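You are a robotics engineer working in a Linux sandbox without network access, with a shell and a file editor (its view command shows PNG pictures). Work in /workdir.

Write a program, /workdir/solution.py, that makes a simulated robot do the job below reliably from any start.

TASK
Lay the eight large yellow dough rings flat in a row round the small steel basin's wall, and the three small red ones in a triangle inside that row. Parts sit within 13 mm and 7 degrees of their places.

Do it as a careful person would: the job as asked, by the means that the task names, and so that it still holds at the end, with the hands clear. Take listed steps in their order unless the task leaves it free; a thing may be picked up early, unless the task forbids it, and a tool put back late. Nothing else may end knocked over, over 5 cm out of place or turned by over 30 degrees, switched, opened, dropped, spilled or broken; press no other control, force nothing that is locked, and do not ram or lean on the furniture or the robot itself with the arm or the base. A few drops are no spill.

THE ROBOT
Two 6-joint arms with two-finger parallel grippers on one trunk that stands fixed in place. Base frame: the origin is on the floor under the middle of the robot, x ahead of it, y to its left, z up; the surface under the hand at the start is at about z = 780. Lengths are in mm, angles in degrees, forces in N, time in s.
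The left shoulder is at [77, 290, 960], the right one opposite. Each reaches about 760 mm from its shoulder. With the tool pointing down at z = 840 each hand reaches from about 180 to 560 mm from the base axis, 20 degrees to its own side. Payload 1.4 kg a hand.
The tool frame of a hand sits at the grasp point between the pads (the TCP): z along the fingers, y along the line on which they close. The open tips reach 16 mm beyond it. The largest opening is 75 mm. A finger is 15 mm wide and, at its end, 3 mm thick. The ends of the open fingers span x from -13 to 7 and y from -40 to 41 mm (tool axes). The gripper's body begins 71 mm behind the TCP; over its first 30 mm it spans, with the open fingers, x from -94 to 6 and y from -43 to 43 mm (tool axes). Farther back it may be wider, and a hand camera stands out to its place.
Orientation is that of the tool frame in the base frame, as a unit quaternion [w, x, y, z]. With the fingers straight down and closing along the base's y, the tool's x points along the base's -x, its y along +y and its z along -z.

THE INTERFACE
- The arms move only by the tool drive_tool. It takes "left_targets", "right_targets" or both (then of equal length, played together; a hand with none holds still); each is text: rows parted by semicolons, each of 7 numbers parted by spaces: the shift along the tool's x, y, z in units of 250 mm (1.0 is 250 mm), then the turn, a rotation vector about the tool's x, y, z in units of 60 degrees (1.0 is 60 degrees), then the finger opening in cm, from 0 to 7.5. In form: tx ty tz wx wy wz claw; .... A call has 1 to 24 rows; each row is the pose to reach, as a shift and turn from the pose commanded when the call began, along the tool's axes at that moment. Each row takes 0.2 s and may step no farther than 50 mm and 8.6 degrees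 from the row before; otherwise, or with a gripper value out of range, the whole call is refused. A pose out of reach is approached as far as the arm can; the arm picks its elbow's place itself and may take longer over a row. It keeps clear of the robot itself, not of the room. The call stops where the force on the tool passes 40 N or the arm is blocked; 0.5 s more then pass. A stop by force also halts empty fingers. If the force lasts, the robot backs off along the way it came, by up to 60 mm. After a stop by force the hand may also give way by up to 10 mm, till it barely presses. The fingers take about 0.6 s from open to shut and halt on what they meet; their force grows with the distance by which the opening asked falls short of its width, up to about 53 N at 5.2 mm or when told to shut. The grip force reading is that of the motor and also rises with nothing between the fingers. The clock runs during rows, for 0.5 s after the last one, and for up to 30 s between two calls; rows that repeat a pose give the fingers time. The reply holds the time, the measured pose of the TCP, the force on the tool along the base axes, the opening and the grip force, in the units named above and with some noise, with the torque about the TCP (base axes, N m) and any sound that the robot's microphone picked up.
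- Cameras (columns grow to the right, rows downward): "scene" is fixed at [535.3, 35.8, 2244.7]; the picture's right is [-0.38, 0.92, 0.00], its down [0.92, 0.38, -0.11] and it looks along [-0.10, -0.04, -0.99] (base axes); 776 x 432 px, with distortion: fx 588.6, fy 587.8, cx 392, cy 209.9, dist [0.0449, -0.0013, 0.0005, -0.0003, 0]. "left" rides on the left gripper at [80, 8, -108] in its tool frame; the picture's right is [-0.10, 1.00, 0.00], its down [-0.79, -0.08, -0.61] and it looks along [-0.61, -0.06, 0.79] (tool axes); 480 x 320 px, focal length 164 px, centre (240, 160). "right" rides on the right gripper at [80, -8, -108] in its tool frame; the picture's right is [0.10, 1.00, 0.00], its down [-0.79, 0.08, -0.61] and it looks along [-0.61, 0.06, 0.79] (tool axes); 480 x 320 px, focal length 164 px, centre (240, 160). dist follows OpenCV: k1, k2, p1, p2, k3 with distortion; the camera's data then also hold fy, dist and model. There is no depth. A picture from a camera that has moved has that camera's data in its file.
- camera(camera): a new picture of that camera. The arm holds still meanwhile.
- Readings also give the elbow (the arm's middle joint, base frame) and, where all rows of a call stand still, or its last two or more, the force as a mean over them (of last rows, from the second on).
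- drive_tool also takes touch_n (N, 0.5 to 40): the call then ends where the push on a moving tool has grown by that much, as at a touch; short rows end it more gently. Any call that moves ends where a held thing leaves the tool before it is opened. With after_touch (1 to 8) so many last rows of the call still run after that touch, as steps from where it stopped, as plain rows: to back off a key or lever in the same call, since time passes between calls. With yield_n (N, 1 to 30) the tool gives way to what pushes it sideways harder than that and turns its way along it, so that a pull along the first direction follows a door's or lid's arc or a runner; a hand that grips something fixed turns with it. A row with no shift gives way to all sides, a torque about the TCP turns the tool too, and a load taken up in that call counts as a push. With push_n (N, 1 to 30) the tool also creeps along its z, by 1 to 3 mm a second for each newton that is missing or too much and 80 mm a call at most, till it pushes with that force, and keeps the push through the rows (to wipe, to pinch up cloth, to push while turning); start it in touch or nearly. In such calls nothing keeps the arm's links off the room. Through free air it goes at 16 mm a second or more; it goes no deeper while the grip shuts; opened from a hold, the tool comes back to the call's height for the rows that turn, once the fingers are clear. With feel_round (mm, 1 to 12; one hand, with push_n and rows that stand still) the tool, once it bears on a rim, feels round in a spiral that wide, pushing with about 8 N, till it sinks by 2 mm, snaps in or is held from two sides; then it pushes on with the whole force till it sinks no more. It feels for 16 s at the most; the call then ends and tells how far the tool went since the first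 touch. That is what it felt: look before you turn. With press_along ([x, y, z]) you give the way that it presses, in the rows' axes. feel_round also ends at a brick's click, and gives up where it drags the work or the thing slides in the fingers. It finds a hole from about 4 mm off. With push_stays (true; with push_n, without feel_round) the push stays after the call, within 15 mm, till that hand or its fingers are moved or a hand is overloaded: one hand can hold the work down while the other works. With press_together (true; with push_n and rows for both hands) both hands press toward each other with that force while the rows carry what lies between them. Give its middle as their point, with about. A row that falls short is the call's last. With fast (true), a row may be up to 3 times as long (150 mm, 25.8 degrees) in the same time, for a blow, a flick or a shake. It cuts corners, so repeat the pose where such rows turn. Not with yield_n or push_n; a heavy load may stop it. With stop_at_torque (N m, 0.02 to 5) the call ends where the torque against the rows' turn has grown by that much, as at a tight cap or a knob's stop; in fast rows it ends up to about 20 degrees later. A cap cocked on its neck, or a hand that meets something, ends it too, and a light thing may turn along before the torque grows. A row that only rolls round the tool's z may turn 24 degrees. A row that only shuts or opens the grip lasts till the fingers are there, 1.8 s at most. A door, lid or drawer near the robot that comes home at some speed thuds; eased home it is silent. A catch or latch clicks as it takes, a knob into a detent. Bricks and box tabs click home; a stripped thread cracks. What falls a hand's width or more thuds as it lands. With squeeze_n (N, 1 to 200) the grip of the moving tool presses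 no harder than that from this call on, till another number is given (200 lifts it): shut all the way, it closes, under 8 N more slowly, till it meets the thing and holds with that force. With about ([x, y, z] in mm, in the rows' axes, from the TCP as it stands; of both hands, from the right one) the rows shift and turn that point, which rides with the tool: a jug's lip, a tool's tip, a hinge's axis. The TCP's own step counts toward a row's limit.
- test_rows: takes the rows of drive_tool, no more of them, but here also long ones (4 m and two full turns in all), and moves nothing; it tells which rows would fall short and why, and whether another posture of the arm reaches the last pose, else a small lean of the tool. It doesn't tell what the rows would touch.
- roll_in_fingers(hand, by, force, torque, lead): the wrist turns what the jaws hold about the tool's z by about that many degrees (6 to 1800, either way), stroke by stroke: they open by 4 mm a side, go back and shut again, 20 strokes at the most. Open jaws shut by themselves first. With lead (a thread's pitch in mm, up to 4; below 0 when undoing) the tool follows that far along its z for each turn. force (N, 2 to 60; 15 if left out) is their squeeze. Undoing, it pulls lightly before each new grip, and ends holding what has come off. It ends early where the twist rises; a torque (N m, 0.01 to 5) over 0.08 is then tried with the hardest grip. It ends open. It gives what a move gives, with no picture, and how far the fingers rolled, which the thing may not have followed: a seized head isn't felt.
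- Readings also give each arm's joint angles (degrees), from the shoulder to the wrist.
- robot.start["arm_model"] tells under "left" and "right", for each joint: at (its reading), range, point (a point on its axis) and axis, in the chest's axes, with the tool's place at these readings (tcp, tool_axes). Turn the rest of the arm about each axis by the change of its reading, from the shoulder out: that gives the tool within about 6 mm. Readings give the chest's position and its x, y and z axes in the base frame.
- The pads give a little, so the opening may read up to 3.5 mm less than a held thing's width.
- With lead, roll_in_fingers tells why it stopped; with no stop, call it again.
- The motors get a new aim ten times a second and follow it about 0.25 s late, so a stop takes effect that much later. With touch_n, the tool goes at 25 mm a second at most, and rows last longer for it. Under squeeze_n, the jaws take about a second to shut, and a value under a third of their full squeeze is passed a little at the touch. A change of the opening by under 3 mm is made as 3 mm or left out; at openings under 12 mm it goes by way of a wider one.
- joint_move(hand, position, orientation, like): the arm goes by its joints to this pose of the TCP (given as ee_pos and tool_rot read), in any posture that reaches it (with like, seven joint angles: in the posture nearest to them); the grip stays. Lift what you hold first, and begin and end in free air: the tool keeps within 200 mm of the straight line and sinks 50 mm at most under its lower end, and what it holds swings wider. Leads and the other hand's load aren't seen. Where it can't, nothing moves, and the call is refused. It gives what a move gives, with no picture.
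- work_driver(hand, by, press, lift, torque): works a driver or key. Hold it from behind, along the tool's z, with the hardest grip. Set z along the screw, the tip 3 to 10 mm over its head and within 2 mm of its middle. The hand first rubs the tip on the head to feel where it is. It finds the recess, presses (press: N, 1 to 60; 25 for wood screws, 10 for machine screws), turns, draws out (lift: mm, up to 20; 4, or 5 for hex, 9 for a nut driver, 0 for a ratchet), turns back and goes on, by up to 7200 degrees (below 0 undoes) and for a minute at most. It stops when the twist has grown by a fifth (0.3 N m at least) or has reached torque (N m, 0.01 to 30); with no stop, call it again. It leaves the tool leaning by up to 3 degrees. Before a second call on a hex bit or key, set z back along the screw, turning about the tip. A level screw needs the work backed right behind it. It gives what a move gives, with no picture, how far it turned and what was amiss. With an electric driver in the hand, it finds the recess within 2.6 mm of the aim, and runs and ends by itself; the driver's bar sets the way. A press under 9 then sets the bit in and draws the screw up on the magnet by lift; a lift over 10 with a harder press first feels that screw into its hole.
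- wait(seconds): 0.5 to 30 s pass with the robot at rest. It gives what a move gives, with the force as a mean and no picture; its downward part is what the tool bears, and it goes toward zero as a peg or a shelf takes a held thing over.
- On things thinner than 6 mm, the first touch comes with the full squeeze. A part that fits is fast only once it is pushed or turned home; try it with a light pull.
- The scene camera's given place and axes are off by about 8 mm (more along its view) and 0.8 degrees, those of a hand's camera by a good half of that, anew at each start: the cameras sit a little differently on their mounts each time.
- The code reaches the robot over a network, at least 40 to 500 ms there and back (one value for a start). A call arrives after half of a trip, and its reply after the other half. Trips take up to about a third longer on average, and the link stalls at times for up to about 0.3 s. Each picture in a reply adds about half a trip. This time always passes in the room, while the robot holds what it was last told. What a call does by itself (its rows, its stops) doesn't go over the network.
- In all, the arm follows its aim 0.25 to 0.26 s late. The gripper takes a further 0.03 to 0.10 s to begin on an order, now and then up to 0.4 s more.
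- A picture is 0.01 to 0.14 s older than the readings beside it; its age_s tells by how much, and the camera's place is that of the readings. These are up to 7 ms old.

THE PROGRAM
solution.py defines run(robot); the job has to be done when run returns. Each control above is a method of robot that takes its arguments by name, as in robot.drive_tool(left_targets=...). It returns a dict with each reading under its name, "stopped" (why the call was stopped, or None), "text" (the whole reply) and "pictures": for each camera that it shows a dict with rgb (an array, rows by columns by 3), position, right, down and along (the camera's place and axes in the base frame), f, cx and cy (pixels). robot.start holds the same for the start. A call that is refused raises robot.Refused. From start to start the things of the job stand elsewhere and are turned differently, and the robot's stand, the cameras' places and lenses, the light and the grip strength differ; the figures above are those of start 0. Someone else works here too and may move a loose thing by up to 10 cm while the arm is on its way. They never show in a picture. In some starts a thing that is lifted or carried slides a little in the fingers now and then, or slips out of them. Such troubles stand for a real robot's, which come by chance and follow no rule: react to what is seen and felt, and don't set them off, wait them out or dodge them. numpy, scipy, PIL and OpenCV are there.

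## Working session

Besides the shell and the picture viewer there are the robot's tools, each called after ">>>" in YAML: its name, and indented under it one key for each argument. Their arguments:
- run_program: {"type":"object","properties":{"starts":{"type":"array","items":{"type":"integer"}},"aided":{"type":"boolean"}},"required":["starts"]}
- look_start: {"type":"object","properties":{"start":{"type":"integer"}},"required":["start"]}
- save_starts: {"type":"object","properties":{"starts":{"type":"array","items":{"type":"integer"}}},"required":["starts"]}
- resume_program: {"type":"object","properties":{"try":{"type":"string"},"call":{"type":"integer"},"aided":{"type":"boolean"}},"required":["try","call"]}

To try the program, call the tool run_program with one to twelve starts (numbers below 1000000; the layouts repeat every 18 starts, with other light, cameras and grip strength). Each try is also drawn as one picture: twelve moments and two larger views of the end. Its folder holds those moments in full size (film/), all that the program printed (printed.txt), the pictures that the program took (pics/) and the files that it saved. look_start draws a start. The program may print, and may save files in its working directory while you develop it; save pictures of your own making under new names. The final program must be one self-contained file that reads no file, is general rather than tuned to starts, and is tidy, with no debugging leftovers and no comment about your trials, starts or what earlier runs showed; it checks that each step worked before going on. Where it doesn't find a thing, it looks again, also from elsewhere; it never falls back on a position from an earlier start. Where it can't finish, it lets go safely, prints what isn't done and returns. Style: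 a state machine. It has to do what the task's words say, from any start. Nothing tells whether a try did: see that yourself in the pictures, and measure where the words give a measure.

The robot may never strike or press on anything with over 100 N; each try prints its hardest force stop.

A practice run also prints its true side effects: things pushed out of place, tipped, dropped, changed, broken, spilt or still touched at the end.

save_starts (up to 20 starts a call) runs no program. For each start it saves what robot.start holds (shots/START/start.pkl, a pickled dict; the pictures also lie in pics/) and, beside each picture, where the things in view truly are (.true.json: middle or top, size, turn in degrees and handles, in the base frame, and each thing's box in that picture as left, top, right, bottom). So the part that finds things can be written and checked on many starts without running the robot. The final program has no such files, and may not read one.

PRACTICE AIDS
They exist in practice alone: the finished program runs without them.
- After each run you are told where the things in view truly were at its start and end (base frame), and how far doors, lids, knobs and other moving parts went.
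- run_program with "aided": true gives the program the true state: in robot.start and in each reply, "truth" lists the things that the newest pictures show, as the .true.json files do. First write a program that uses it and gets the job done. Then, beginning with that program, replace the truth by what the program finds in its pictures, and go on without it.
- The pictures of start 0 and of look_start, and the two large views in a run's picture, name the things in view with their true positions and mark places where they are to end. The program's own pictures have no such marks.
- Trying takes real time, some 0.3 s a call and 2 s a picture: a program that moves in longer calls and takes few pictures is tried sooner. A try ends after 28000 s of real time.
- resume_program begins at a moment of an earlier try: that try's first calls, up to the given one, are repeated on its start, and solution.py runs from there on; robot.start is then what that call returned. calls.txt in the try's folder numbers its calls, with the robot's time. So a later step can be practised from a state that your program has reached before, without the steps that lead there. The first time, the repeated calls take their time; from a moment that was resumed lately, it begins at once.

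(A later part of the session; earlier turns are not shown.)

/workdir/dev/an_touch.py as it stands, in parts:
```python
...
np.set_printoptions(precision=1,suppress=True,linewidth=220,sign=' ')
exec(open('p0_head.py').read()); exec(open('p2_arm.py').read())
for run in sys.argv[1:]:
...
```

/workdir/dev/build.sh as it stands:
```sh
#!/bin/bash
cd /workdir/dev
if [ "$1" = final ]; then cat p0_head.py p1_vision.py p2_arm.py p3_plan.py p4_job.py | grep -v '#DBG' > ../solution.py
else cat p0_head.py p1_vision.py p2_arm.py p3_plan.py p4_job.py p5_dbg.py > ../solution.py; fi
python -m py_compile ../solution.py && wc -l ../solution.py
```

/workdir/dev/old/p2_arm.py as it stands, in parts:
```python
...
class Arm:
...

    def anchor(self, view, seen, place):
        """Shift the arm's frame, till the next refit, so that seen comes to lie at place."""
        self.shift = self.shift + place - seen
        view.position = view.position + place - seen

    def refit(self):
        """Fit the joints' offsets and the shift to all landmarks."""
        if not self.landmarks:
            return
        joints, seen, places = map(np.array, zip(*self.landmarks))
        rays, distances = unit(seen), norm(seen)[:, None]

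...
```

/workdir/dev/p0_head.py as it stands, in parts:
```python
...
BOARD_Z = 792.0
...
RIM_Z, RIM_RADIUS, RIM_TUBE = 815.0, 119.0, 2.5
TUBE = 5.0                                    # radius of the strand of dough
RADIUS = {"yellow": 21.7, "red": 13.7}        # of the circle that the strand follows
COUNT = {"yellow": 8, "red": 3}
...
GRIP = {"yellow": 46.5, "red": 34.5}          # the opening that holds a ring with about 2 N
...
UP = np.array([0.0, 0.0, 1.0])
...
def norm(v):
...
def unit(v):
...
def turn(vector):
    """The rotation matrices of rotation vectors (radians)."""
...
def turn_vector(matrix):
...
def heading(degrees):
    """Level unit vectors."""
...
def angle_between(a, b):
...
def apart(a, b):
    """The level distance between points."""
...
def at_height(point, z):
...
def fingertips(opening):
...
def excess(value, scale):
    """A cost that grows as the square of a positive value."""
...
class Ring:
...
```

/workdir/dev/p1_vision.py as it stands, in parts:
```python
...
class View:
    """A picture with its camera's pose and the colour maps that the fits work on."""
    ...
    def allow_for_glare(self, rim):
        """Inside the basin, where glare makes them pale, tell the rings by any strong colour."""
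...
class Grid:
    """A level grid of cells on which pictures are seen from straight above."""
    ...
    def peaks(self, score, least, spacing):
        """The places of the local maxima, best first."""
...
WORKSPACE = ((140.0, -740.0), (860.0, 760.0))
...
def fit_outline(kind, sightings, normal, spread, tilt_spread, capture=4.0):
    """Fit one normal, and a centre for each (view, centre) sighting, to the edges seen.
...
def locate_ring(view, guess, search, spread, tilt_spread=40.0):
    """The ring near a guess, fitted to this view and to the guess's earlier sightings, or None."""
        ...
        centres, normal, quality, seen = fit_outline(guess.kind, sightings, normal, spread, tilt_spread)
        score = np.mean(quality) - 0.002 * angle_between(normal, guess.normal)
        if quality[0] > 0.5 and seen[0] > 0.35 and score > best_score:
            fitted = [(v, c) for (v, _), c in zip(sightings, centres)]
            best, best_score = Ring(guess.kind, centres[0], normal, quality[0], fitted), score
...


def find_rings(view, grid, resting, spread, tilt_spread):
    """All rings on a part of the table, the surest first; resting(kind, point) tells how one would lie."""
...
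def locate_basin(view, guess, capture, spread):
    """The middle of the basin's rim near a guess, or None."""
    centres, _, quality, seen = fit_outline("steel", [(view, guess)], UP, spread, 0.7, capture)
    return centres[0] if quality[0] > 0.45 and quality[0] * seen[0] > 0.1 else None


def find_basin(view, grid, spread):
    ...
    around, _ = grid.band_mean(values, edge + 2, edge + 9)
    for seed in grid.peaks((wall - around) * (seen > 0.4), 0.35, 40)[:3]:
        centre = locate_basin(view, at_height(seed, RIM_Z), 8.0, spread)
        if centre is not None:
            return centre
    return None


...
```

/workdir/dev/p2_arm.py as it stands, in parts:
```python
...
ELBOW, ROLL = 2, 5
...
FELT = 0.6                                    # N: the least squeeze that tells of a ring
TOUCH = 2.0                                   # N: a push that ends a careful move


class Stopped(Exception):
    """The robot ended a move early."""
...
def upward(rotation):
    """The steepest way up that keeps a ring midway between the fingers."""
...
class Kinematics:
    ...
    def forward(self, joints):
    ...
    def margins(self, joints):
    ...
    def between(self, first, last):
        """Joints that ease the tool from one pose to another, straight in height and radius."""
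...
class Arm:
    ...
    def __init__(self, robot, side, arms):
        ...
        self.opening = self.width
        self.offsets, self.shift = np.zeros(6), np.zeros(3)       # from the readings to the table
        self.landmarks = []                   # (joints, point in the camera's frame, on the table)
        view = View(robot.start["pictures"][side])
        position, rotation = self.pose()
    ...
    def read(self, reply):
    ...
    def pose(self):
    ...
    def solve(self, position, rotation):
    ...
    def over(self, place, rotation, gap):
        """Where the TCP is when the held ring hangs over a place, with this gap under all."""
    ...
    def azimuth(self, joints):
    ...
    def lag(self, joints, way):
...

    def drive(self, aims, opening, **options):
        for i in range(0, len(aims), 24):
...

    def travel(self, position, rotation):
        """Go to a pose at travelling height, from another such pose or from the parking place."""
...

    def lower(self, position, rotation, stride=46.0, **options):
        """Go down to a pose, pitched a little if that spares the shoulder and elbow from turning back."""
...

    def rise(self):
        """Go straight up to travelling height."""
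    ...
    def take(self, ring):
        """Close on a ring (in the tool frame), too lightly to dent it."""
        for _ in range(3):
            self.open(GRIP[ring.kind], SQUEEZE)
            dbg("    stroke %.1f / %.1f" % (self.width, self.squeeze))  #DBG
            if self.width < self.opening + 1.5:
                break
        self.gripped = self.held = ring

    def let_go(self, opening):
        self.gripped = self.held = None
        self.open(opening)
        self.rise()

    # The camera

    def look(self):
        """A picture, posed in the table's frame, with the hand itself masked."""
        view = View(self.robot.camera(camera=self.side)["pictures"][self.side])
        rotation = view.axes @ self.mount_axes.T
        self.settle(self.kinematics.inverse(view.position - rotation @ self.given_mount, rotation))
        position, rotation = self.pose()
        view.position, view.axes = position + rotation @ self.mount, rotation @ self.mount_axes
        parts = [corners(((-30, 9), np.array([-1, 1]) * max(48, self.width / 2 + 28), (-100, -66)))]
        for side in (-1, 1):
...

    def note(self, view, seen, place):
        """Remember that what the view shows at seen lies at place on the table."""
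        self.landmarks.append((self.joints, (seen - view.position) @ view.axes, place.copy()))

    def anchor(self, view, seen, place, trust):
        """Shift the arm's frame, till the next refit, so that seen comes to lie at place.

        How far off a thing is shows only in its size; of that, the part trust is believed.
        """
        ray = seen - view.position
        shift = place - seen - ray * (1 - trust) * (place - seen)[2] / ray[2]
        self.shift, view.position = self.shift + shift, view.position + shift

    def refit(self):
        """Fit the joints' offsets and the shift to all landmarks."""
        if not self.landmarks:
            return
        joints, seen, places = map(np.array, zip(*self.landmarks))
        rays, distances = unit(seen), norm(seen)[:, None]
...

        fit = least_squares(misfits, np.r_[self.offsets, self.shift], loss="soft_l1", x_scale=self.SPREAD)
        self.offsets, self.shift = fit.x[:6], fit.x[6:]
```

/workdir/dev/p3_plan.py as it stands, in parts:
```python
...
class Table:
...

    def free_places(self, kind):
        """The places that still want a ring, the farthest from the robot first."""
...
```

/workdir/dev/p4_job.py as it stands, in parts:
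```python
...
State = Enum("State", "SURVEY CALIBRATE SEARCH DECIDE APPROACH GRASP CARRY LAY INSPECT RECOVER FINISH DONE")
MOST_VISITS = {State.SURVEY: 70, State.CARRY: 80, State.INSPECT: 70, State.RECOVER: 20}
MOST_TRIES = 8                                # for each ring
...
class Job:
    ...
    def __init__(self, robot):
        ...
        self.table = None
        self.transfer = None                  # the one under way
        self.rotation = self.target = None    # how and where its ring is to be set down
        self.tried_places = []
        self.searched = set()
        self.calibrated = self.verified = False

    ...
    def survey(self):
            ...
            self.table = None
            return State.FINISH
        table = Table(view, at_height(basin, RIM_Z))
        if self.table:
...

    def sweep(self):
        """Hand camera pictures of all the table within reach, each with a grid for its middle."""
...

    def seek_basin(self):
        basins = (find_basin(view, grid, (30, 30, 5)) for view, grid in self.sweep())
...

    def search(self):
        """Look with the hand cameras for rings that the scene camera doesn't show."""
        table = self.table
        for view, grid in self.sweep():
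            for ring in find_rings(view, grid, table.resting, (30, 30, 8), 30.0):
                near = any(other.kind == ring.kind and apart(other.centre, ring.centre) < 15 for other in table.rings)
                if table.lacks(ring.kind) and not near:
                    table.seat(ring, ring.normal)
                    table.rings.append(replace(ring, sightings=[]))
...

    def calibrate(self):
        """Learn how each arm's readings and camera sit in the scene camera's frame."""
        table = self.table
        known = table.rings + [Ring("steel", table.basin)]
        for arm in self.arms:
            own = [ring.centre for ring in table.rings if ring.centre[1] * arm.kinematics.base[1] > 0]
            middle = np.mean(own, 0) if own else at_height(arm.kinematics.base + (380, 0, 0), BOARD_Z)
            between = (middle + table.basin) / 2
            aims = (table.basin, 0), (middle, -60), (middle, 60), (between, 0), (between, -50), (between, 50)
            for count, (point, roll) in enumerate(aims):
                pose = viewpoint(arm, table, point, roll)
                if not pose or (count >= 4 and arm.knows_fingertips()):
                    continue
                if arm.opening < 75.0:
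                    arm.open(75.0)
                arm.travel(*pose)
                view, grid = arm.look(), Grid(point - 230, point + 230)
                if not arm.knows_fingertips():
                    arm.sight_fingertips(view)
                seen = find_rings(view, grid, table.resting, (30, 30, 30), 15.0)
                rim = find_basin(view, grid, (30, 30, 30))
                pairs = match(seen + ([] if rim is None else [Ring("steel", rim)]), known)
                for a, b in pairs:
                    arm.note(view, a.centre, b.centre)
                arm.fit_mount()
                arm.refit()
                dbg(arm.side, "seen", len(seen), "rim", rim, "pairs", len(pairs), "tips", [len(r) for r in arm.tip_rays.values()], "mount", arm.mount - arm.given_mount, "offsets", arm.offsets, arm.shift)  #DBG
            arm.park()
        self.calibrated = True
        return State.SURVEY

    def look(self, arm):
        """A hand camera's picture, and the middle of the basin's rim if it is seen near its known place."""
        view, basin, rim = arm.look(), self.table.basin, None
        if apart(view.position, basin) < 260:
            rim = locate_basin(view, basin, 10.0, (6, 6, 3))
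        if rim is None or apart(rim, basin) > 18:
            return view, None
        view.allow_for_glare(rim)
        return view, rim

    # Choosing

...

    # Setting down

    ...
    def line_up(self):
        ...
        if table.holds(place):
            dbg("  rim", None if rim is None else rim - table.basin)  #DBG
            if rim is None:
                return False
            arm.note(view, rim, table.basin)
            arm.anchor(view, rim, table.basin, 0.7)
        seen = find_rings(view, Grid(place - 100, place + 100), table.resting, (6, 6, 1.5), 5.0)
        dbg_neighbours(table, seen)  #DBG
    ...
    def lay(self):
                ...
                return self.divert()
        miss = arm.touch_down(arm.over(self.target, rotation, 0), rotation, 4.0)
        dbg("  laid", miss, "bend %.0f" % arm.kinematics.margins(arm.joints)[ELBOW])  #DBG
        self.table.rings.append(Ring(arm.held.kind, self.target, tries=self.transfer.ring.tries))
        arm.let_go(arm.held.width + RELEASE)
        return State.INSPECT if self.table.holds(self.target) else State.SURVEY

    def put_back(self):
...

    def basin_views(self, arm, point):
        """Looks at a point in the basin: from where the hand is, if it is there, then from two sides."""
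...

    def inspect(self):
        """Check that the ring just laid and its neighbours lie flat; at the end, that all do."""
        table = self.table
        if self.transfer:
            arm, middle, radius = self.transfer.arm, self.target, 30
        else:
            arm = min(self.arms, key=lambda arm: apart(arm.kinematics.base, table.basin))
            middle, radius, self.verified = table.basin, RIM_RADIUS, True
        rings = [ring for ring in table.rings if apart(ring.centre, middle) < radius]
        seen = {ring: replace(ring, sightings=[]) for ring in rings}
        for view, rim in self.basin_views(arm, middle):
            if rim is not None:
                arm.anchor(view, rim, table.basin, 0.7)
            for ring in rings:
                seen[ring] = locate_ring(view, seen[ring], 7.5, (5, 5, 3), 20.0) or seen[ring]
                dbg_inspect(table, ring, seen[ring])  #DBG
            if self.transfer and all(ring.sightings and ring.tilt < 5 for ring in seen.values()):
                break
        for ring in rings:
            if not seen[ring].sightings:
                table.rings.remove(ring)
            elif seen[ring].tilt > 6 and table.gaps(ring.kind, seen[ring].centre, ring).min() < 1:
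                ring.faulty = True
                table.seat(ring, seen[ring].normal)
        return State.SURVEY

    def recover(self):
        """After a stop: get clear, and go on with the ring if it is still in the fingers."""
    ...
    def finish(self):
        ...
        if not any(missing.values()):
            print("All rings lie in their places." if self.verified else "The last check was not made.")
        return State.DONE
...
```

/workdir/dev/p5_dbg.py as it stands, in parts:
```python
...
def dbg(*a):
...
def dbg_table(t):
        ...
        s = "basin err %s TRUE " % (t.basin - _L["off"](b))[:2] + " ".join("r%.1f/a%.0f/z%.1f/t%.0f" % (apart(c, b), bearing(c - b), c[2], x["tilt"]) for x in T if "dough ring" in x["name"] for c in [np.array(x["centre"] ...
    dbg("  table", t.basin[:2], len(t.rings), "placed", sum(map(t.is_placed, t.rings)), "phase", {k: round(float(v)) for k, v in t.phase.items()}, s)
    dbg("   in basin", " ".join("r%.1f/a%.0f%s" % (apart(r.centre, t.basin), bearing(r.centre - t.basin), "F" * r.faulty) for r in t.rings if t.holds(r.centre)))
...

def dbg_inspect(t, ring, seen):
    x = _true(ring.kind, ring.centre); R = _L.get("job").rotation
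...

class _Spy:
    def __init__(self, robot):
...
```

```bash
cd /workdir/dev && mkdir -p old/od2 && cp p?_*.py old/od2/ && python - <<'E'
p=open('p2_arm.py').read()
a=p.index('    def drive(self, aims'); b=p.index('    def travel(self')
p=p[:a]+'''    def drive(self, aims, openings, **options):
        """Give the robot a row for each aim (joints) and opening."""
        openings = np.broadcast_to(openings, len(aims))
        for i in range(0, len(aims), 24):
            origin, frame = self.kinematics.forward(self.aim)
            positions, rotations = self.kinematics.forward(np.array(aims[i:i + 24]))
            rows = np.column_stack([(positions - origin) @ frame / 250,
                                    np.degrees(turn_vector(frame.T @ rotations)) / 60, openings[i:i + 24] / 10])
            text = "; ".join(" ".join(f"{value:.6f}" for value in row) for row in rows)
            reply = self.robot.drive_tool(**{self.side + "_targets": text}, **options)
            self.aim, self.opening = aims[i:i + 24][-1], openings[i:i + 24][-1]
            self.read(reply)

    def glide(self, aims, stride=46.0, **options):
        """Pass through the aims in rows of at most this stride, and come to rest."""
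        rows = []
        for first, last in zip([self.aim, *aims], aims):
            (start, end), turns = self.kinematics.forward(np.array([first, last]))
            angle = np.degrees(norm(turn_vector(turns[0].T @ turns[1])))
            rows.extend(np.linspace(first, last, int(max(norm(end - start) / stride, angle / 8)) + 2)[1:])
        self.drive(rows + [rows[-1]] * 2, self.opening, **options)

    def lead(self, path):
        """The aims that lead each joint along a path by as much as it trails."""
        aims, aim, reached, way = [], self.aim, self.joints, np.zeros(6, int)
        for joints in path:
            moving = abs(joints - reached) > 0.08
            new_way = np.where(moving, np.sign(joints - reached), way).astype(int)
            if (new_way != way).any() and not way.all():      # take up the slack before setting off
                aim = np.where(new_way != way, reached + self.lag(reached, new_way), aim)
                aims.append(aim)
            aim = np.where(moving, joints + self.lag(joints, new_way), aim)
            aims.append(aim)
            reached, way = np.where(moving, joints, reached), new_way
        return aims

    def follow(self, goals):
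        """Move through the goals (joints); whether a slip was real is left to the next look."""
        for _ in range(8):
            path = [self.joints]
            for goal in np.clip(goals, *self.kinematics.limits):
                path.extend(self.kinematics.between(path[-1], goal))
            with suppress(Slipping):
                return self.glide(self.lead(path[1:]))
        raise Stopped("the ring keeps slipping")

'''+p[b:]
a=p.index('    def lower(self'); b=p.index('    def rise(self')
p=p[:a]+'''    def descent(self, position, rotation):
        """Joints for a lower pose, pitched a little if that spares the shoulder and elbow from turning back."""
        pitches = np.arange(-3, 3.1, 0.25)
        axis = heading(self.azimuth(self.joints) + 90)
        goals = self.solve(position, turn(np.outer(np.radians(pitches), axis)) @ rotation)
        onward = (goals - self.joints)[:, 1:4] * (1, 1, -1)
        cost = excess(abs(pitches), 1.5) + excess((0.7, 1.2, 1.0) - onward, np.array([0.5, 1.0, 1.0])).sum(1)
        return np.clip(goals[np.argmin(cost)], *self.kinematics.limits)

    def lower(self, position, rotation):
        self.follow([self.descent(position, rotation)])

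    def touch_down(self, position, rotation, beyond):
        """Creep down to a pose and a little beyond, then cease to push; tells whether the hand met something."""
        end, stopped_at = position - beyond * upward(rotation), np.inf
        for _ in range(4):
            aims = self.lead([self.descent(end, rotation)])
            try:
                self.glide(aims[:1])          # taking up the slack would pass for a touch
                self.glide(aims[-1:], 2.5, touch_n=TOUCH)
            except (Touch, Slipping):
                height = self.pose()[0][2]
                dbg("    stop at %.1f" % (height - position[2]))  #DBG
                if height < position[2] + 4 or height > stopped_at - 1:
                    break
                stopped_at = height
            else:
                with suppress(Slipping):
                    self.glide([self.joints + self.lag(self.joints, 0)])
                break
        return self.pose()[0][2] > end[2] + 2.5

'''+p[b:]
a=p.index('    def note(self'); b=p.index('    def anchor(self')
p=p[:a]+'''    def note(self, view, seen, place):
        """Remember that what the view shows as seen (a ring or the rim) lies at place on the table."""
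        point = (seen.centre - view.position) @ view.axes
        distance, along = norm(point), np.outer(unit(point), unit(point))
        weights = (np.eye(3) - along) / (1.5 + distance / 300) + along / (1 + distance ** 2 / DEPTH_SENSE[seen.kind])
        self.landmarks.append((self.joints, point, weights, place.copy()))

    def note_touch(self, height):
        """Remember that the lower fingertip stands on a surface of this height."""
        position, rotation = self.pose()
        tips = fingertips(self.width)
        tip, up = tips[np.argmin(tips @ rotation[2])], rotation[2] @ self.mount_axes
        self.landmarks.append((self.joints, (tip - self.mount) @ self.mount_axes, np.outer(up, up) / 1.2,
                               at_height(position + rotation @ tip, height)))

'''+p[b:]
a=p.index('        joints, seen, places = map'); b=p.index('        fit = least_squares')
p=p[:a]+'''        joints, points, weights, places = map(np.array, zip(*self.landmarks))

        def misfits(x):
            position, rotation = self.kinematics.forward(joints + x[:6])
            in_tool = np.einsum("ni,nij->nj", places - position - x[6:], rotation)
            error = (in_tool - self.mount) @ self.mount_axes - points
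            return np.r_[np.einsum("nij,nj->ni", weights, error).ravel(), x / self.SPREAD]

'''+p[b:]
p=p.replace("self.landmarks = []                   # (joints, point in the camera's frame, on the table)","self.landmarks = []                   # (joints, point in the camera's frame, weights, place on the table)")
p=p.replace('''TOUCH = 2.0                                   # N: a push that ends a careful move
''','''TOUCH = 2.0                                   # N: a push that ends a careful move
DEPTH_SENSE = {"steel": 10000, "yellow": 10000, "red": 3500}  # how well a thing's size in a picture tells its distance
''')
open('p2_arm.py','w').write(p)
E
grep -n "note(\|anchor(" p4_job.py
```

```text
127:                    arm.note(view, a.centre, b.centre)
199:            arm.note(view, seen.centre, ring.centre)
200:            arm.anchor(view, seen.centre, ring.centre, 0.7)
235:            arm.anchor(view, seen.centre, ring.centre, 0.4)
263:            arm.note(view, rim, table.basin)
264:            arm.anchor(view, rim, table.basin, 0.7)
332:                arm.anchor(view, rim, table.basin, 0.7)
```

```bash
cd /workdir/dev && python - <<'E'
p=open('p2_arm.py').read()
p=p.replace('''DEPTH_SENSE = {"steel": 10000, "yellow": 10000, "red": 3500}  # how well a thing's size in a picture tells its distance
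''','''SIZE_TRUST = {"steel": 0.6, "yellow": 0.55, "red": 0.18}      # in the distance that a thing's size tells of
''')
p=p.replace('''        weights = (np.eye(3) - along) / (1.5 + distance / 300) + along / (1 + distance ** 2 / DEPTH_SENSE[seen.kind])
        self.landmarks.append((self.joints, point, weights, place.copy()))
''','''        sideways, lengthways = 1.5 + distance / 300, 1 + distance ** 2 / (18000 * SIZE_TRUST[seen.kind])
        self.landmarks.append((self.joints, point, (np.eye(3) - along) / sideways + along / lengthways, place.copy()))
''')
a=p.index('    def anchor(self'); b=p.index('    def refit(self')
p=p[:a]+'''    def anchor(self, view, seen, place):
        """Shift the arm's frame, till the next refit, so that what is seen comes to lie at place."""
        ray, shift = seen.centre - view.position, place - seen.centre
        shift -= ray * (1 - SIZE_TRUST[seen.kind]) * shift[2] / ray[2]
        self.shift, view.position = self.shift + shift, view.position + shift

    def forget(self):
        self.offsets, self.shift = np.zeros(6), np.zeros(3)       # from the readings to the table
        self.landmarks = []                   # (joints, point in the camera's frame, weights, place on the table)

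'''+p[b:]
p=p.replace('''        self.offsets, self.shift = np.zeros(6), np.zeros(3)       # from the readings to the table
        self.landmarks = []                   # (joints, point in the camera's frame, weights, place on the table)
        view = View''','''        self.forget()
        view = View''')
open('p2_arm.py','w').write(p)

p=open('p1_vision.py').read()
p=p.replace('''        score = np.mean(quality) - 0.002 * angle_between(normal, guess.normal)
        if quality[0] > 0.5 and seen[0] > 0.35 and score > best_score:
''','''        turned = angle_between(normal, guess.normal)      # one view fits two ways of leaning alike
        score = np.mean(quality) - 0.002 * turned
        if quality[0] > 0.5 and seen[0] > 0.35 and turned < min(3 * tilt_spread + 20, 55) and score > best_score:
''')
p=p.replace('''    """The middle of the basin's rim near a guess, or None."""
    centres, _, quality, seen = fit_outline("steel", [(view, guess)], UP, spread, 0.7, capture)
    return centres[0] if quality[0] > 0.45 and quality[0] * seen[0] > 0.1 else None
''','''    """The basin's rim near a guess of its middle, or None."""
    centres, _, quality, seen = fit_outline("steel", [(view, guess)], UP, spread, 0.7, capture)
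    return Ring("steel", centres[0]) if quality[0] > 0.45 and quality[0] * seen[0] > 0.1 else None
''')
p=p.replace('''    for seed in grid.peaks((wall - around) * (seen > 0.4), 0.35, 40)[:3]:
        centre = locate_basin(view, at_height(seed, RIM_Z), 8.0, spread)
        if centre is not None:
            return centre
    return None
''','''    seeds = grid.peaks((wall - around) * (seen > 0.4), 0.35, 40)[:3]
    return next(filter(None, (locate_basin(view, at_height(seed, RIM_Z), 8.0, spread) for seed in seeds)), None)
''')
open('p1_vision.py','w').write(p)

p=open('p3_plan.py').read()
p=p.replace('''    def free_places(self, kind):''','''    def is_doubtful(self, ring):
        """Whether a ring lies in its place, but so close to the wall or another that it may rest on it."""
        wall, *others = self.gaps(ring.kind, ring.centre, ring)
        return self.is_placed(ring) and not ring.examined and min(wall + 3, *others, 1) < 0.5

    def shows(self, point):
        """Whether the middle of the basin or of a ring is at a point."""
        return any(apart(point, middle) < 6 for middle in [self.basin] + [ring.centre for ring in self.rings])

    def free_places(self, kind):''')
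open('p3_plan.py','w').write(p)

p=open('p4_job.py').read()
p=p.replace('MOST_VISITS = {State.SURVEY: 70, State.CARRY: 80, State.INSPECT: 70, State.RECOVER: 20}','MOST_VISITS = {State.SURVEY: 90, State.CALIBRATE: 5, State.CARRY: 80, State.RECOVER: 20}')
p=p.replace('self.calibrated = self.verified = False','self.calibrated = False')
a=p.index('        for _ in range(3):\n            view = View(self.robot.camera(camera="scene")'); b=p.index('    def sweep(self')
p=p[:a]+'''        for _ in range(3):
            view = View(self.robot.camera(camera="scene")["pictures"]["scene"])
            rim = find_basin(view, Grid(*WORKSPACE), (30, 30, 1.5))
            if rim:
                break
        else:
            rim = next(filter(None, (find_basin(*picture, (30, 30, 5)) for picture in self.sweep())), None)
        if not rim:
            print("The basin is nowhere to be seen.")
            self.table = None
            return State.FINISH
        table = Table(view, at_height(rim.centre, RIM_Z))
        if self.table:
            table.inherit(self.table)
        self.table = table
        dbg_table(table)  #DBG
        if not self.calibrated:               # it holds only if none of its landmarks was moved meanwhile
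            self.calibrated = all(arm.landmarks and all(table.shows(place) for *_, place in arm.landmarks)
                                  for arm in self.arms)
        return State.DECIDE if self.calibrated else State.CALIBRATE

'''+p[b:]
a=p.index('    def seek_basin(self'); b=p.index('    def search(self')
p=p[:a]+p[b:]
a=p.index('    def calibrate(self'); b=p.index('    # Choosing')
p=p[:a]+'''    def calibrate(self):
        """Learn how each arm's readings and camera sit in the scene camera's frame."""
        table = self.table
        for arm in self.arms:
            arm.forget()
            own = [ring.centre for ring in table.rings if ring.centre[1] * arm.kinematics.base[1] > 0]
            middle = np.mean(own, 0) if own else at_height(arm.kinematics.base + (380, 0, 0), BOARD_Z)
            between = (middle + table.basin) / 2
            aims = (table.basin, 0), (middle, -60), (middle, 60), (between, 0), (between, -50), (between, 50)
            for count, (point, roll) in enumerate(aims):
                pose = viewpoint(arm, table, point, roll)
                if not pose or (count >= 4 and arm.knows_fingertips()):
                    continue
                if arm.opening < 75.0:
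                    arm.open(75.0)
                arm.travel(*pose)
                view = arm.look()
                if not arm.knows_fingertips():
                    arm.sight_fingertips(view)
                    arm.fit_mount()
                self.take_bearings(arm, view, point)
            arm.park()
        return State.SURVEY

    def take_bearings(self, arm, view, point, least=1):
        """Refit an arm's frame to all that its view shows round a point; tells whether that was enough."""
        table, grid = self.table, Grid(point - 230, point + 230)
        seen = [*find_rings(view, grid, table.resting, (30, 30, 30), 15.0), find_basin(view, grid, (30, 30, 30))]
        pairs = match(list(filter(None, seen)), table.rings + [Ring("steel", table.basin)])
        if len(pairs) >= least:
            for thing, known in pairs:
                arm.note(view, thing, known.centre)
            arm.refit()
        dbg(arm.side, "seen", len(seen) - 1, "rim", seen[-1] and seen[-1].centre, "pairs", len(pairs), "tips", [len(r) for r in arm.tip_rays.values()], "mount", arm.mount - arm.given_mount, "offsets", arm.offsets, arm.shift)  #DBG
        return len(pairs) >= least

    def look(self, arm):
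        """A hand camera's picture, and the basin's rim if it is seen near its known place."""
        view, basin = arm.look(), self.table.basin
        rim = apart(view.position, basin) < 260 and locate_basin(view, basin, 10.0, (6, 6, 3))
        if not rim or apart(rim.centre, basin) > 18:
            return view, None
        view.allow_for_glare(rim.centre)
        return view, rim

'''+p[b:]
p=p.replace('''        table = self.table
        for kind in COUNT:
            places = table.free_places(kind)
''','''        table = self.table
        if any(map(table.is_doubtful, table.rings)):
            return State.INSPECT
        for kind in COUNT:
            places = table.free_places(kind)
''')
p=p.replace('''        self.transfer = None
        return State.FINISH if self.verified else State.INSPECT
''','''        return State.FINISH
''')
a=p.index('        for _ in range(4):\n            grip, normal, height'); b=p.index('    # Setting down')
p=p[:a]+'''        for attempt in range(4):
            grip, normal, height = self.transfer.grip, ring.normal, ring.centre[2]
            arm.hover(grip.position, grip.rotation)
            view, _ = self.look(arm)
            seen = locate_ring(view, ring, 15.0, (10, 10, 5))
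            dbg_seen("hover", arm, ring, seen)  #DBG
            if not seen:
                if attempt == 0 and self.take_bearings(arm, view, ring.centre, 2):
                    continue
                self.table.rings.remove(ring)
                break
            self.table.seat(ring, seen.normal)
            arm.note(view, seen, ring.centre)
            arm.anchor(view, seen, ring.centre)
            ring.sightings = [(view, ring.centre)] + seen.sightings[1:]
            if angle_between(normal, ring.normal) < 6 and abs(height - ring.centre[2]) < 2:
                return State.GRASP
            self.transfer = plan_transfer([arm], self.table, [ring], self.transfer.place)
            if not self.transfer:
                break
            dbg_transfer(self.transfer, None)  #DBG
        return State.SURVEY

    def grasp(self):
        """Lower the fingers on both sides of the ring, close them lightly and lift it."""
        arm, ring, grip = self.transfer.arm, self.transfer.ring, self.transfer.grip
        if self.straddle():
            arm.take(ring.in_tool(grip.position, grip.rotation))
            self.table.rings.remove(ring)
            self.tried_places = []
            arm.refit()
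            arm.rise()
            if arm.check_held(self.look(arm)[0]):
                return State.CARRY
            self.table.rings.append(replace(ring, examined=False))
        arm.let_go(approach_opening(self.table, ring))
        return State.SURVEY

    def straddle(self):
        """Bring the open fingers down by sight; tells whether the ring now lies between them."""
        arm, ring, grip = self.transfer.arm, self.transfer.ring, self.transfer.grip
        sighted = False
        for height in STAGES:
            arm.lower(grip.position + height * upward(grip.rotation), grip.rotation)
            view, _ = self.look(arm)
            seen = locate_ring(view, ring, 7.5, (5, 5, 3), 8.0)
            dbg_seen("low %d miss %s" % (height, (arm.pose()[0] - grip.position - height * upward(grip.rotation)) @ grip.rotation), arm, ring, seen)  #DBG
            if seen:
                arm.anchor(view, seen, ring.centre)
                sighted = True
        if not sighted:
            return False
        flat = ring.tilt < 10
        touched = arm.touch_down(grip.position, grip.rotation, 4.0 if flat else 1.0)
        dbg("  down", (arm.pose()[0] - grip.position) @ grip.rotation, touched, "bend %.0f" % arm.kinematics.margins(arm.joints)[ELBOW])  #DBG
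        if arm.pose()[0][2] > grip.position[2] + 7:       # a finger stands on something
            return False
        if flat and touched:
            arm.note_touch(ring.centre[2] - TUBE)
        return True

'''+p[b:]
p=p.replace('''            dbg("  rim", None if rim is None else rim - table.basin)  #DBG
            if rim is None:
                return False
            arm.note(view, rim, table.basin)
            arm.anchor(view, rim, table.basin, 0.7)
''','''            dbg("  rim", rim and rim.centre - table.basin)  #DBG
            if not rim:
                return False
            arm.note(view, rim, table.basin)
            arm.anchor(view, rim, table.basin)
''')
p=p.replace('''        miss = arm.touch_down(arm.over(self.target, rotation, 0), rotation, 4.0)
        dbg("  laid", miss, "bend %.0f" % arm.kinematics.margins(arm.joints)[ELBOW])  #DBG
''','''        touched = arm.touch_down(arm.over(self.target, rotation, 0), rotation, 3.0)
        dbg("  laid", arm.pose()[0] - arm.over(self.target, rotation, 0), touched, "bend %.0f" % arm.kinematics.margins(arm.joints)[ELBOW])  #DBG
''')
p=p.replace('''        return State.INSPECT if self.table.holds(self.target) else State.SURVEY
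''','''        dbg_laid(self)  #DBG
        return State.SURVEY
''')
a=p.index('    def basin_views(self'); b=p.index('    def recover(self')
p=p[:a]+'''    def inspect(self):
        """See from several sides whether the rings that lie close to something lie flat."""
        table = self.table
        rings = list(filter(table.is_doubtful, table.rings))
        middle = np.mean([ring.centre for ring in rings], 0)
        arm = min(self.arms, key=lambda arm: apart(arm.kinematics.base, middle))
        views = []
        for pose in filter(None, (viewpoint(arm, table, middle, roll, 235.0) for roll in (-70, 0, 70))):
            arm.travel(*pose)
            view, rim = self.look(arm)
            if rim:
                arm.anchor(view, rim, table.basin)
                views.append(view)
        for ring in rings:
            ring.examined = True
            seen = list(filter(None, (locate_ring(view, ring, 7.5, (5, 5, 3), 5.0) for view in views)))
            if len(seen) > 1:
                normal = fit_outline(ring.kind, [one.sightings[0] for one in seen], UP, (5, 5, 3), 20.0)[1]
                dbg_inspect(table, ring, seen, normal)  #DBG
                if angle_between(normal, UP) > 6:
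                    ring.faulty = True
                    table.seat(ring, normal)
        return State.SURVEY

'''+p[b:]
p=p.replace('''print("All rings lie in their places." if self.verified else "The last check was not made.")''','''print("All rings lie in their places.")''')
open('p4_job.py','w').write(p)

p=open('p5_dbg.py').read()
a=p.index('def dbg_inspect'); b=p.index('class _Spy')
p=p[:a]+'''def dbg_inspect(t, ring, seen, normal):
    x = _true(ring.kind, ring.centre)
    dbg("  inspect", ring.kind, "n", len(seen), "tilt %.1f" % angle_between(normal, UP), "single", np.array([s.tilt for s in seen]), "q", np.array([s.quality * 10 for s in seen]), "gaps", np.sort(t.gaps(ring.kind, ring.centre, ring))[:2], "" if x is None else "true tilt %.1f" % x[1])

def dbg_laid(job):
    _L["laid"] = (job.transfer.ring.kind, job.target.copy(), job.rotation, job.table.basin.copy())

'''+p[b:]
p=p.replace('''    dbg("  table", t.basin[:2]''','''    if _L.get("laid") and "off" in _L:
        kind, target, R, b0 = _L.pop("laid"); x = _true(kind, target)
        if x: dbg("  LAYERR", kind, "basin" if apart(target, b0) < 119 else "board", (x[0] - target) @ R, "tilt %.0f" % x[1], "basin moved %.1f" % apart(b0, t.basin))
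    dbg("  table", t.basin[:2]''')
open('p5_dbg.py','w').write(p)
E
cat > x_close.py <<'E'

import os
def run(robot):
    k=0
    while True:
        try: os.mkdir(f"/workdir/dev/slots/{k}"); break
        except FileExistsError: k+=1
    METHOD=k%8
    print("METHOD",METHOD)
    job=_L["job"]=Job(_Spy(robot))
    try:
        job.survey(); 
        while not job.calibrated: job.calibrate(); job.survey()
        def close(arm,kind):
            g={"yellow":46.0,"red":33.5}[kind]; w=2*(RADIUS[kind]+TUBE)
            if METHOD in(3,4):
                p,R=arm.pose(); arm.follow([arm.solve(p+2*UP,R)])
            if METHOD in(0,4,6):
                arm.open(GRIP[kind],1.0 if METHOD==6 else 3.0)
            elif METHOD==2: arm.open(g)
            else:
                if METHOD==7: g={"yellow":42.0,"red":31.5}[kind]
                top=w+4 if METHOD==5 else arm.opening-3.2
                ops=g+3.2*np.arange(int((top-g)/3.2)+1)[::-1]
                with suppress(Slipping): arm.drive([arm.aim]*(len(ops)+1),np.r_[ops,g])
            a=(arm.width,arm.squeeze)
            with suppress(Slipping): arm.drive([arm.aim],arm.opening)
            dbg("    CLOSE",kind,"%.1f/%.1f"%a,"%.1f/%.1f"%(arm.width,arm.squeeze))
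        for kind,arm in (("red",job.arms[1]),("yellow",job.arms[0])):
            for n in range(3):
                rings=sorted([r for r in job.table.rings if r.kind==kind],key=lambda r:-r.centre[1])
                ring=rings[n]
                place=job.table.free_places(kind)[-1-n]
                job.transfer=plan_transfer([arm],job.table,[ring],place); dbg_transfer(job.transfer,place)
                if job.approach() is State.GRASP:
                    for c in range(8):
                        if job.straddle(): close(arm,kind)
                        arm.open(approach_opening(job.table,ring)); arm.refit()
                        p,R=arm.pose(); arm.follow([arm.solve(p+40*UP,R)])
                        view,_=job.look(arm); seen=locate_ring(view,replace(ring,sightings=[]),15.0,(10,10,5),8.0)
                        if not seen: dbg("LOST"); break
                        arm.anchor(view,seen,ring.centre); ring.sightings=[]
                arm.rise(); job.survey()
    except Exception:
        dbg(traceback.format_exc()); print(traceback.format_exc()[-300:])
    print("clock %.0f"%_L["clock"])
E
./build.sh; cat x_close.py >> ../solution.py; rm -rf slots; mkdir slots; chmod 777 slots; python -m pyflakes ../solution.py 2>/dev/null | head
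```

```text
1691 ../solution.py
```

```bash
cd /workdir; ls; ls dev dev/slots; wc -l dev/p*.py solution.py; cat dev/build.sh; cat dev/x_close.py
```

```text
__pycache__
dev
pics
runs
shots
solution.py
start0
dev:
a.py
an_aim.py
an_block.py
an_drift.py
an_drift2.py
an_lag.py
an_lag2.py
an_lag3.py
an_model.py
an_pinch.py
an_pnp.py
an_reset.py
an_stroke.py
an_touch.py
arm0.py
arm1.py
build.sh
calib0.py
calib1.py
ex_pnp.py
ex_rec.py
exp1.py
exp2.py
exp3.py
exp4.py
exp5.py
exp6.py
kin.py
lagstat.py
mont.py
old
p0_head.py
p1_vision.py
p2_arm.py
p3_plan.py
p4_job.py
p5_dbg.py
replay.py
slots
t_board.py
t_finger.py
t_kin.py
t_plan.py
t_rim.py
t_scene.py
t_table.py
t_tmp.py
v_edge.py
v_hand.py
v_mask.py
v_rim.py
vis0.py
x_close.py
x_red.py
xb_head.py
xc_head.py

dev/slots:
   172 dev/p0_head.py
   297 dev/p1_vision.py
   428 dev/p2_arm.py
   317 dev/p3_plan.py
   378 dev/p4_job.py
    99 dev/p5_dbg.py
  1737 solution.py
  3428 total
#!/bin/bash
cd /workdir/dev
if [ "$1" = final ]; then cat p0_head.py p1_vision.py p2_arm.py p3_plan.py p4_job.py | grep -v '#DBG' > ../solution.py
else cat p0_head.py p1_vision.py p2_arm.py p3_plan.py p4_job.py p5_dbg.py > ../solution.py; fi
python -m py_compile ../solution.py && wc -l ../solution.py

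import os
def run(robot):
    k=0
    while True:
        try: os.mkdir(f"/workdir/dev/slots/{k}"); break
        except FileExistsError: k+=1
    METHOD=k%8
    print("METHOD",METHOD)
    job=_L["job"]=Job(_Spy(robot))
    try:
        job.survey(); 
        while not job.calibrated: job.calibrate(); job.survey()
        def close(arm,kind):
            g={"yellow":46.0,"red":33.5}[kind]; w=2*(RADIUS[kind]+TUBE)
            if METHOD in(3,4):
                p,R=arm.pose(); arm.follow([arm.solve(p+2*UP,R)])
            if METHOD in(0,4,6):
                arm.open(GRIP[kind],1.0 if METHOD==6 else 3.0)
            elif METHOD==2: arm.open(g)
            else:
                if METHOD==7: g={"yellow":42.0,"red":31.5}[kind]
                top=w+4 if METHOD==5 else arm.opening-3.2
                ops=g+3.2*np.arange(int((top-g)/3.2)+1)[::-1]
                with suppress(Slipping): arm.drive([arm.aim]*(len(ops)+1),np.r_[ops,g])
            a=(arm.width,arm.squeeze)
            with suppress(Slipping): arm.drive([arm.aim],arm.opening)
            dbg("    CLOSE",kind,"%.1f/%.1f"%a,"%.1f/%.1f"%(arm.width,arm.squeeze))
        for kind,arm in (("red",job.arms[1]),("yellow",job.arms[0])):
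            for n in range(3):
                rings=sorted([r for r in job.table.rings if r.kind==kind],key=lambda r:-r.centre[1])
                ring=rings[n]
                place=job.table.free_places(kind)[-1-n]
                job.transfer=plan_transfer([arm],job.table,[ring],place); dbg_transfer(job.transfer,place)
                if job.approach() is State.GRASP:
                    for c in range(8):
                        if job.straddle(): close(arm,kind)
                        arm.open(approach_opening(job.table,ring)); arm.refit()
                        p,R=arm.pose(); arm.follow([arm.solve(p+40*UP,R)])
                        view,_=job.look(arm); seen=locate_ring(view,replace(ring,sightings=[]),15.0,(10,10,5),8.0)
                        if not seen: dbg("LOST"); break
                        arm.anchor(view,seen,ring.centre); ring.sightings=[]
                arm.rise(); job.survey()
    except Exception:
        dbg(traceback.format_exc()); print(traceback.format_exc()[-300:])
    print("clock %.0f"%_L["clock"])
```

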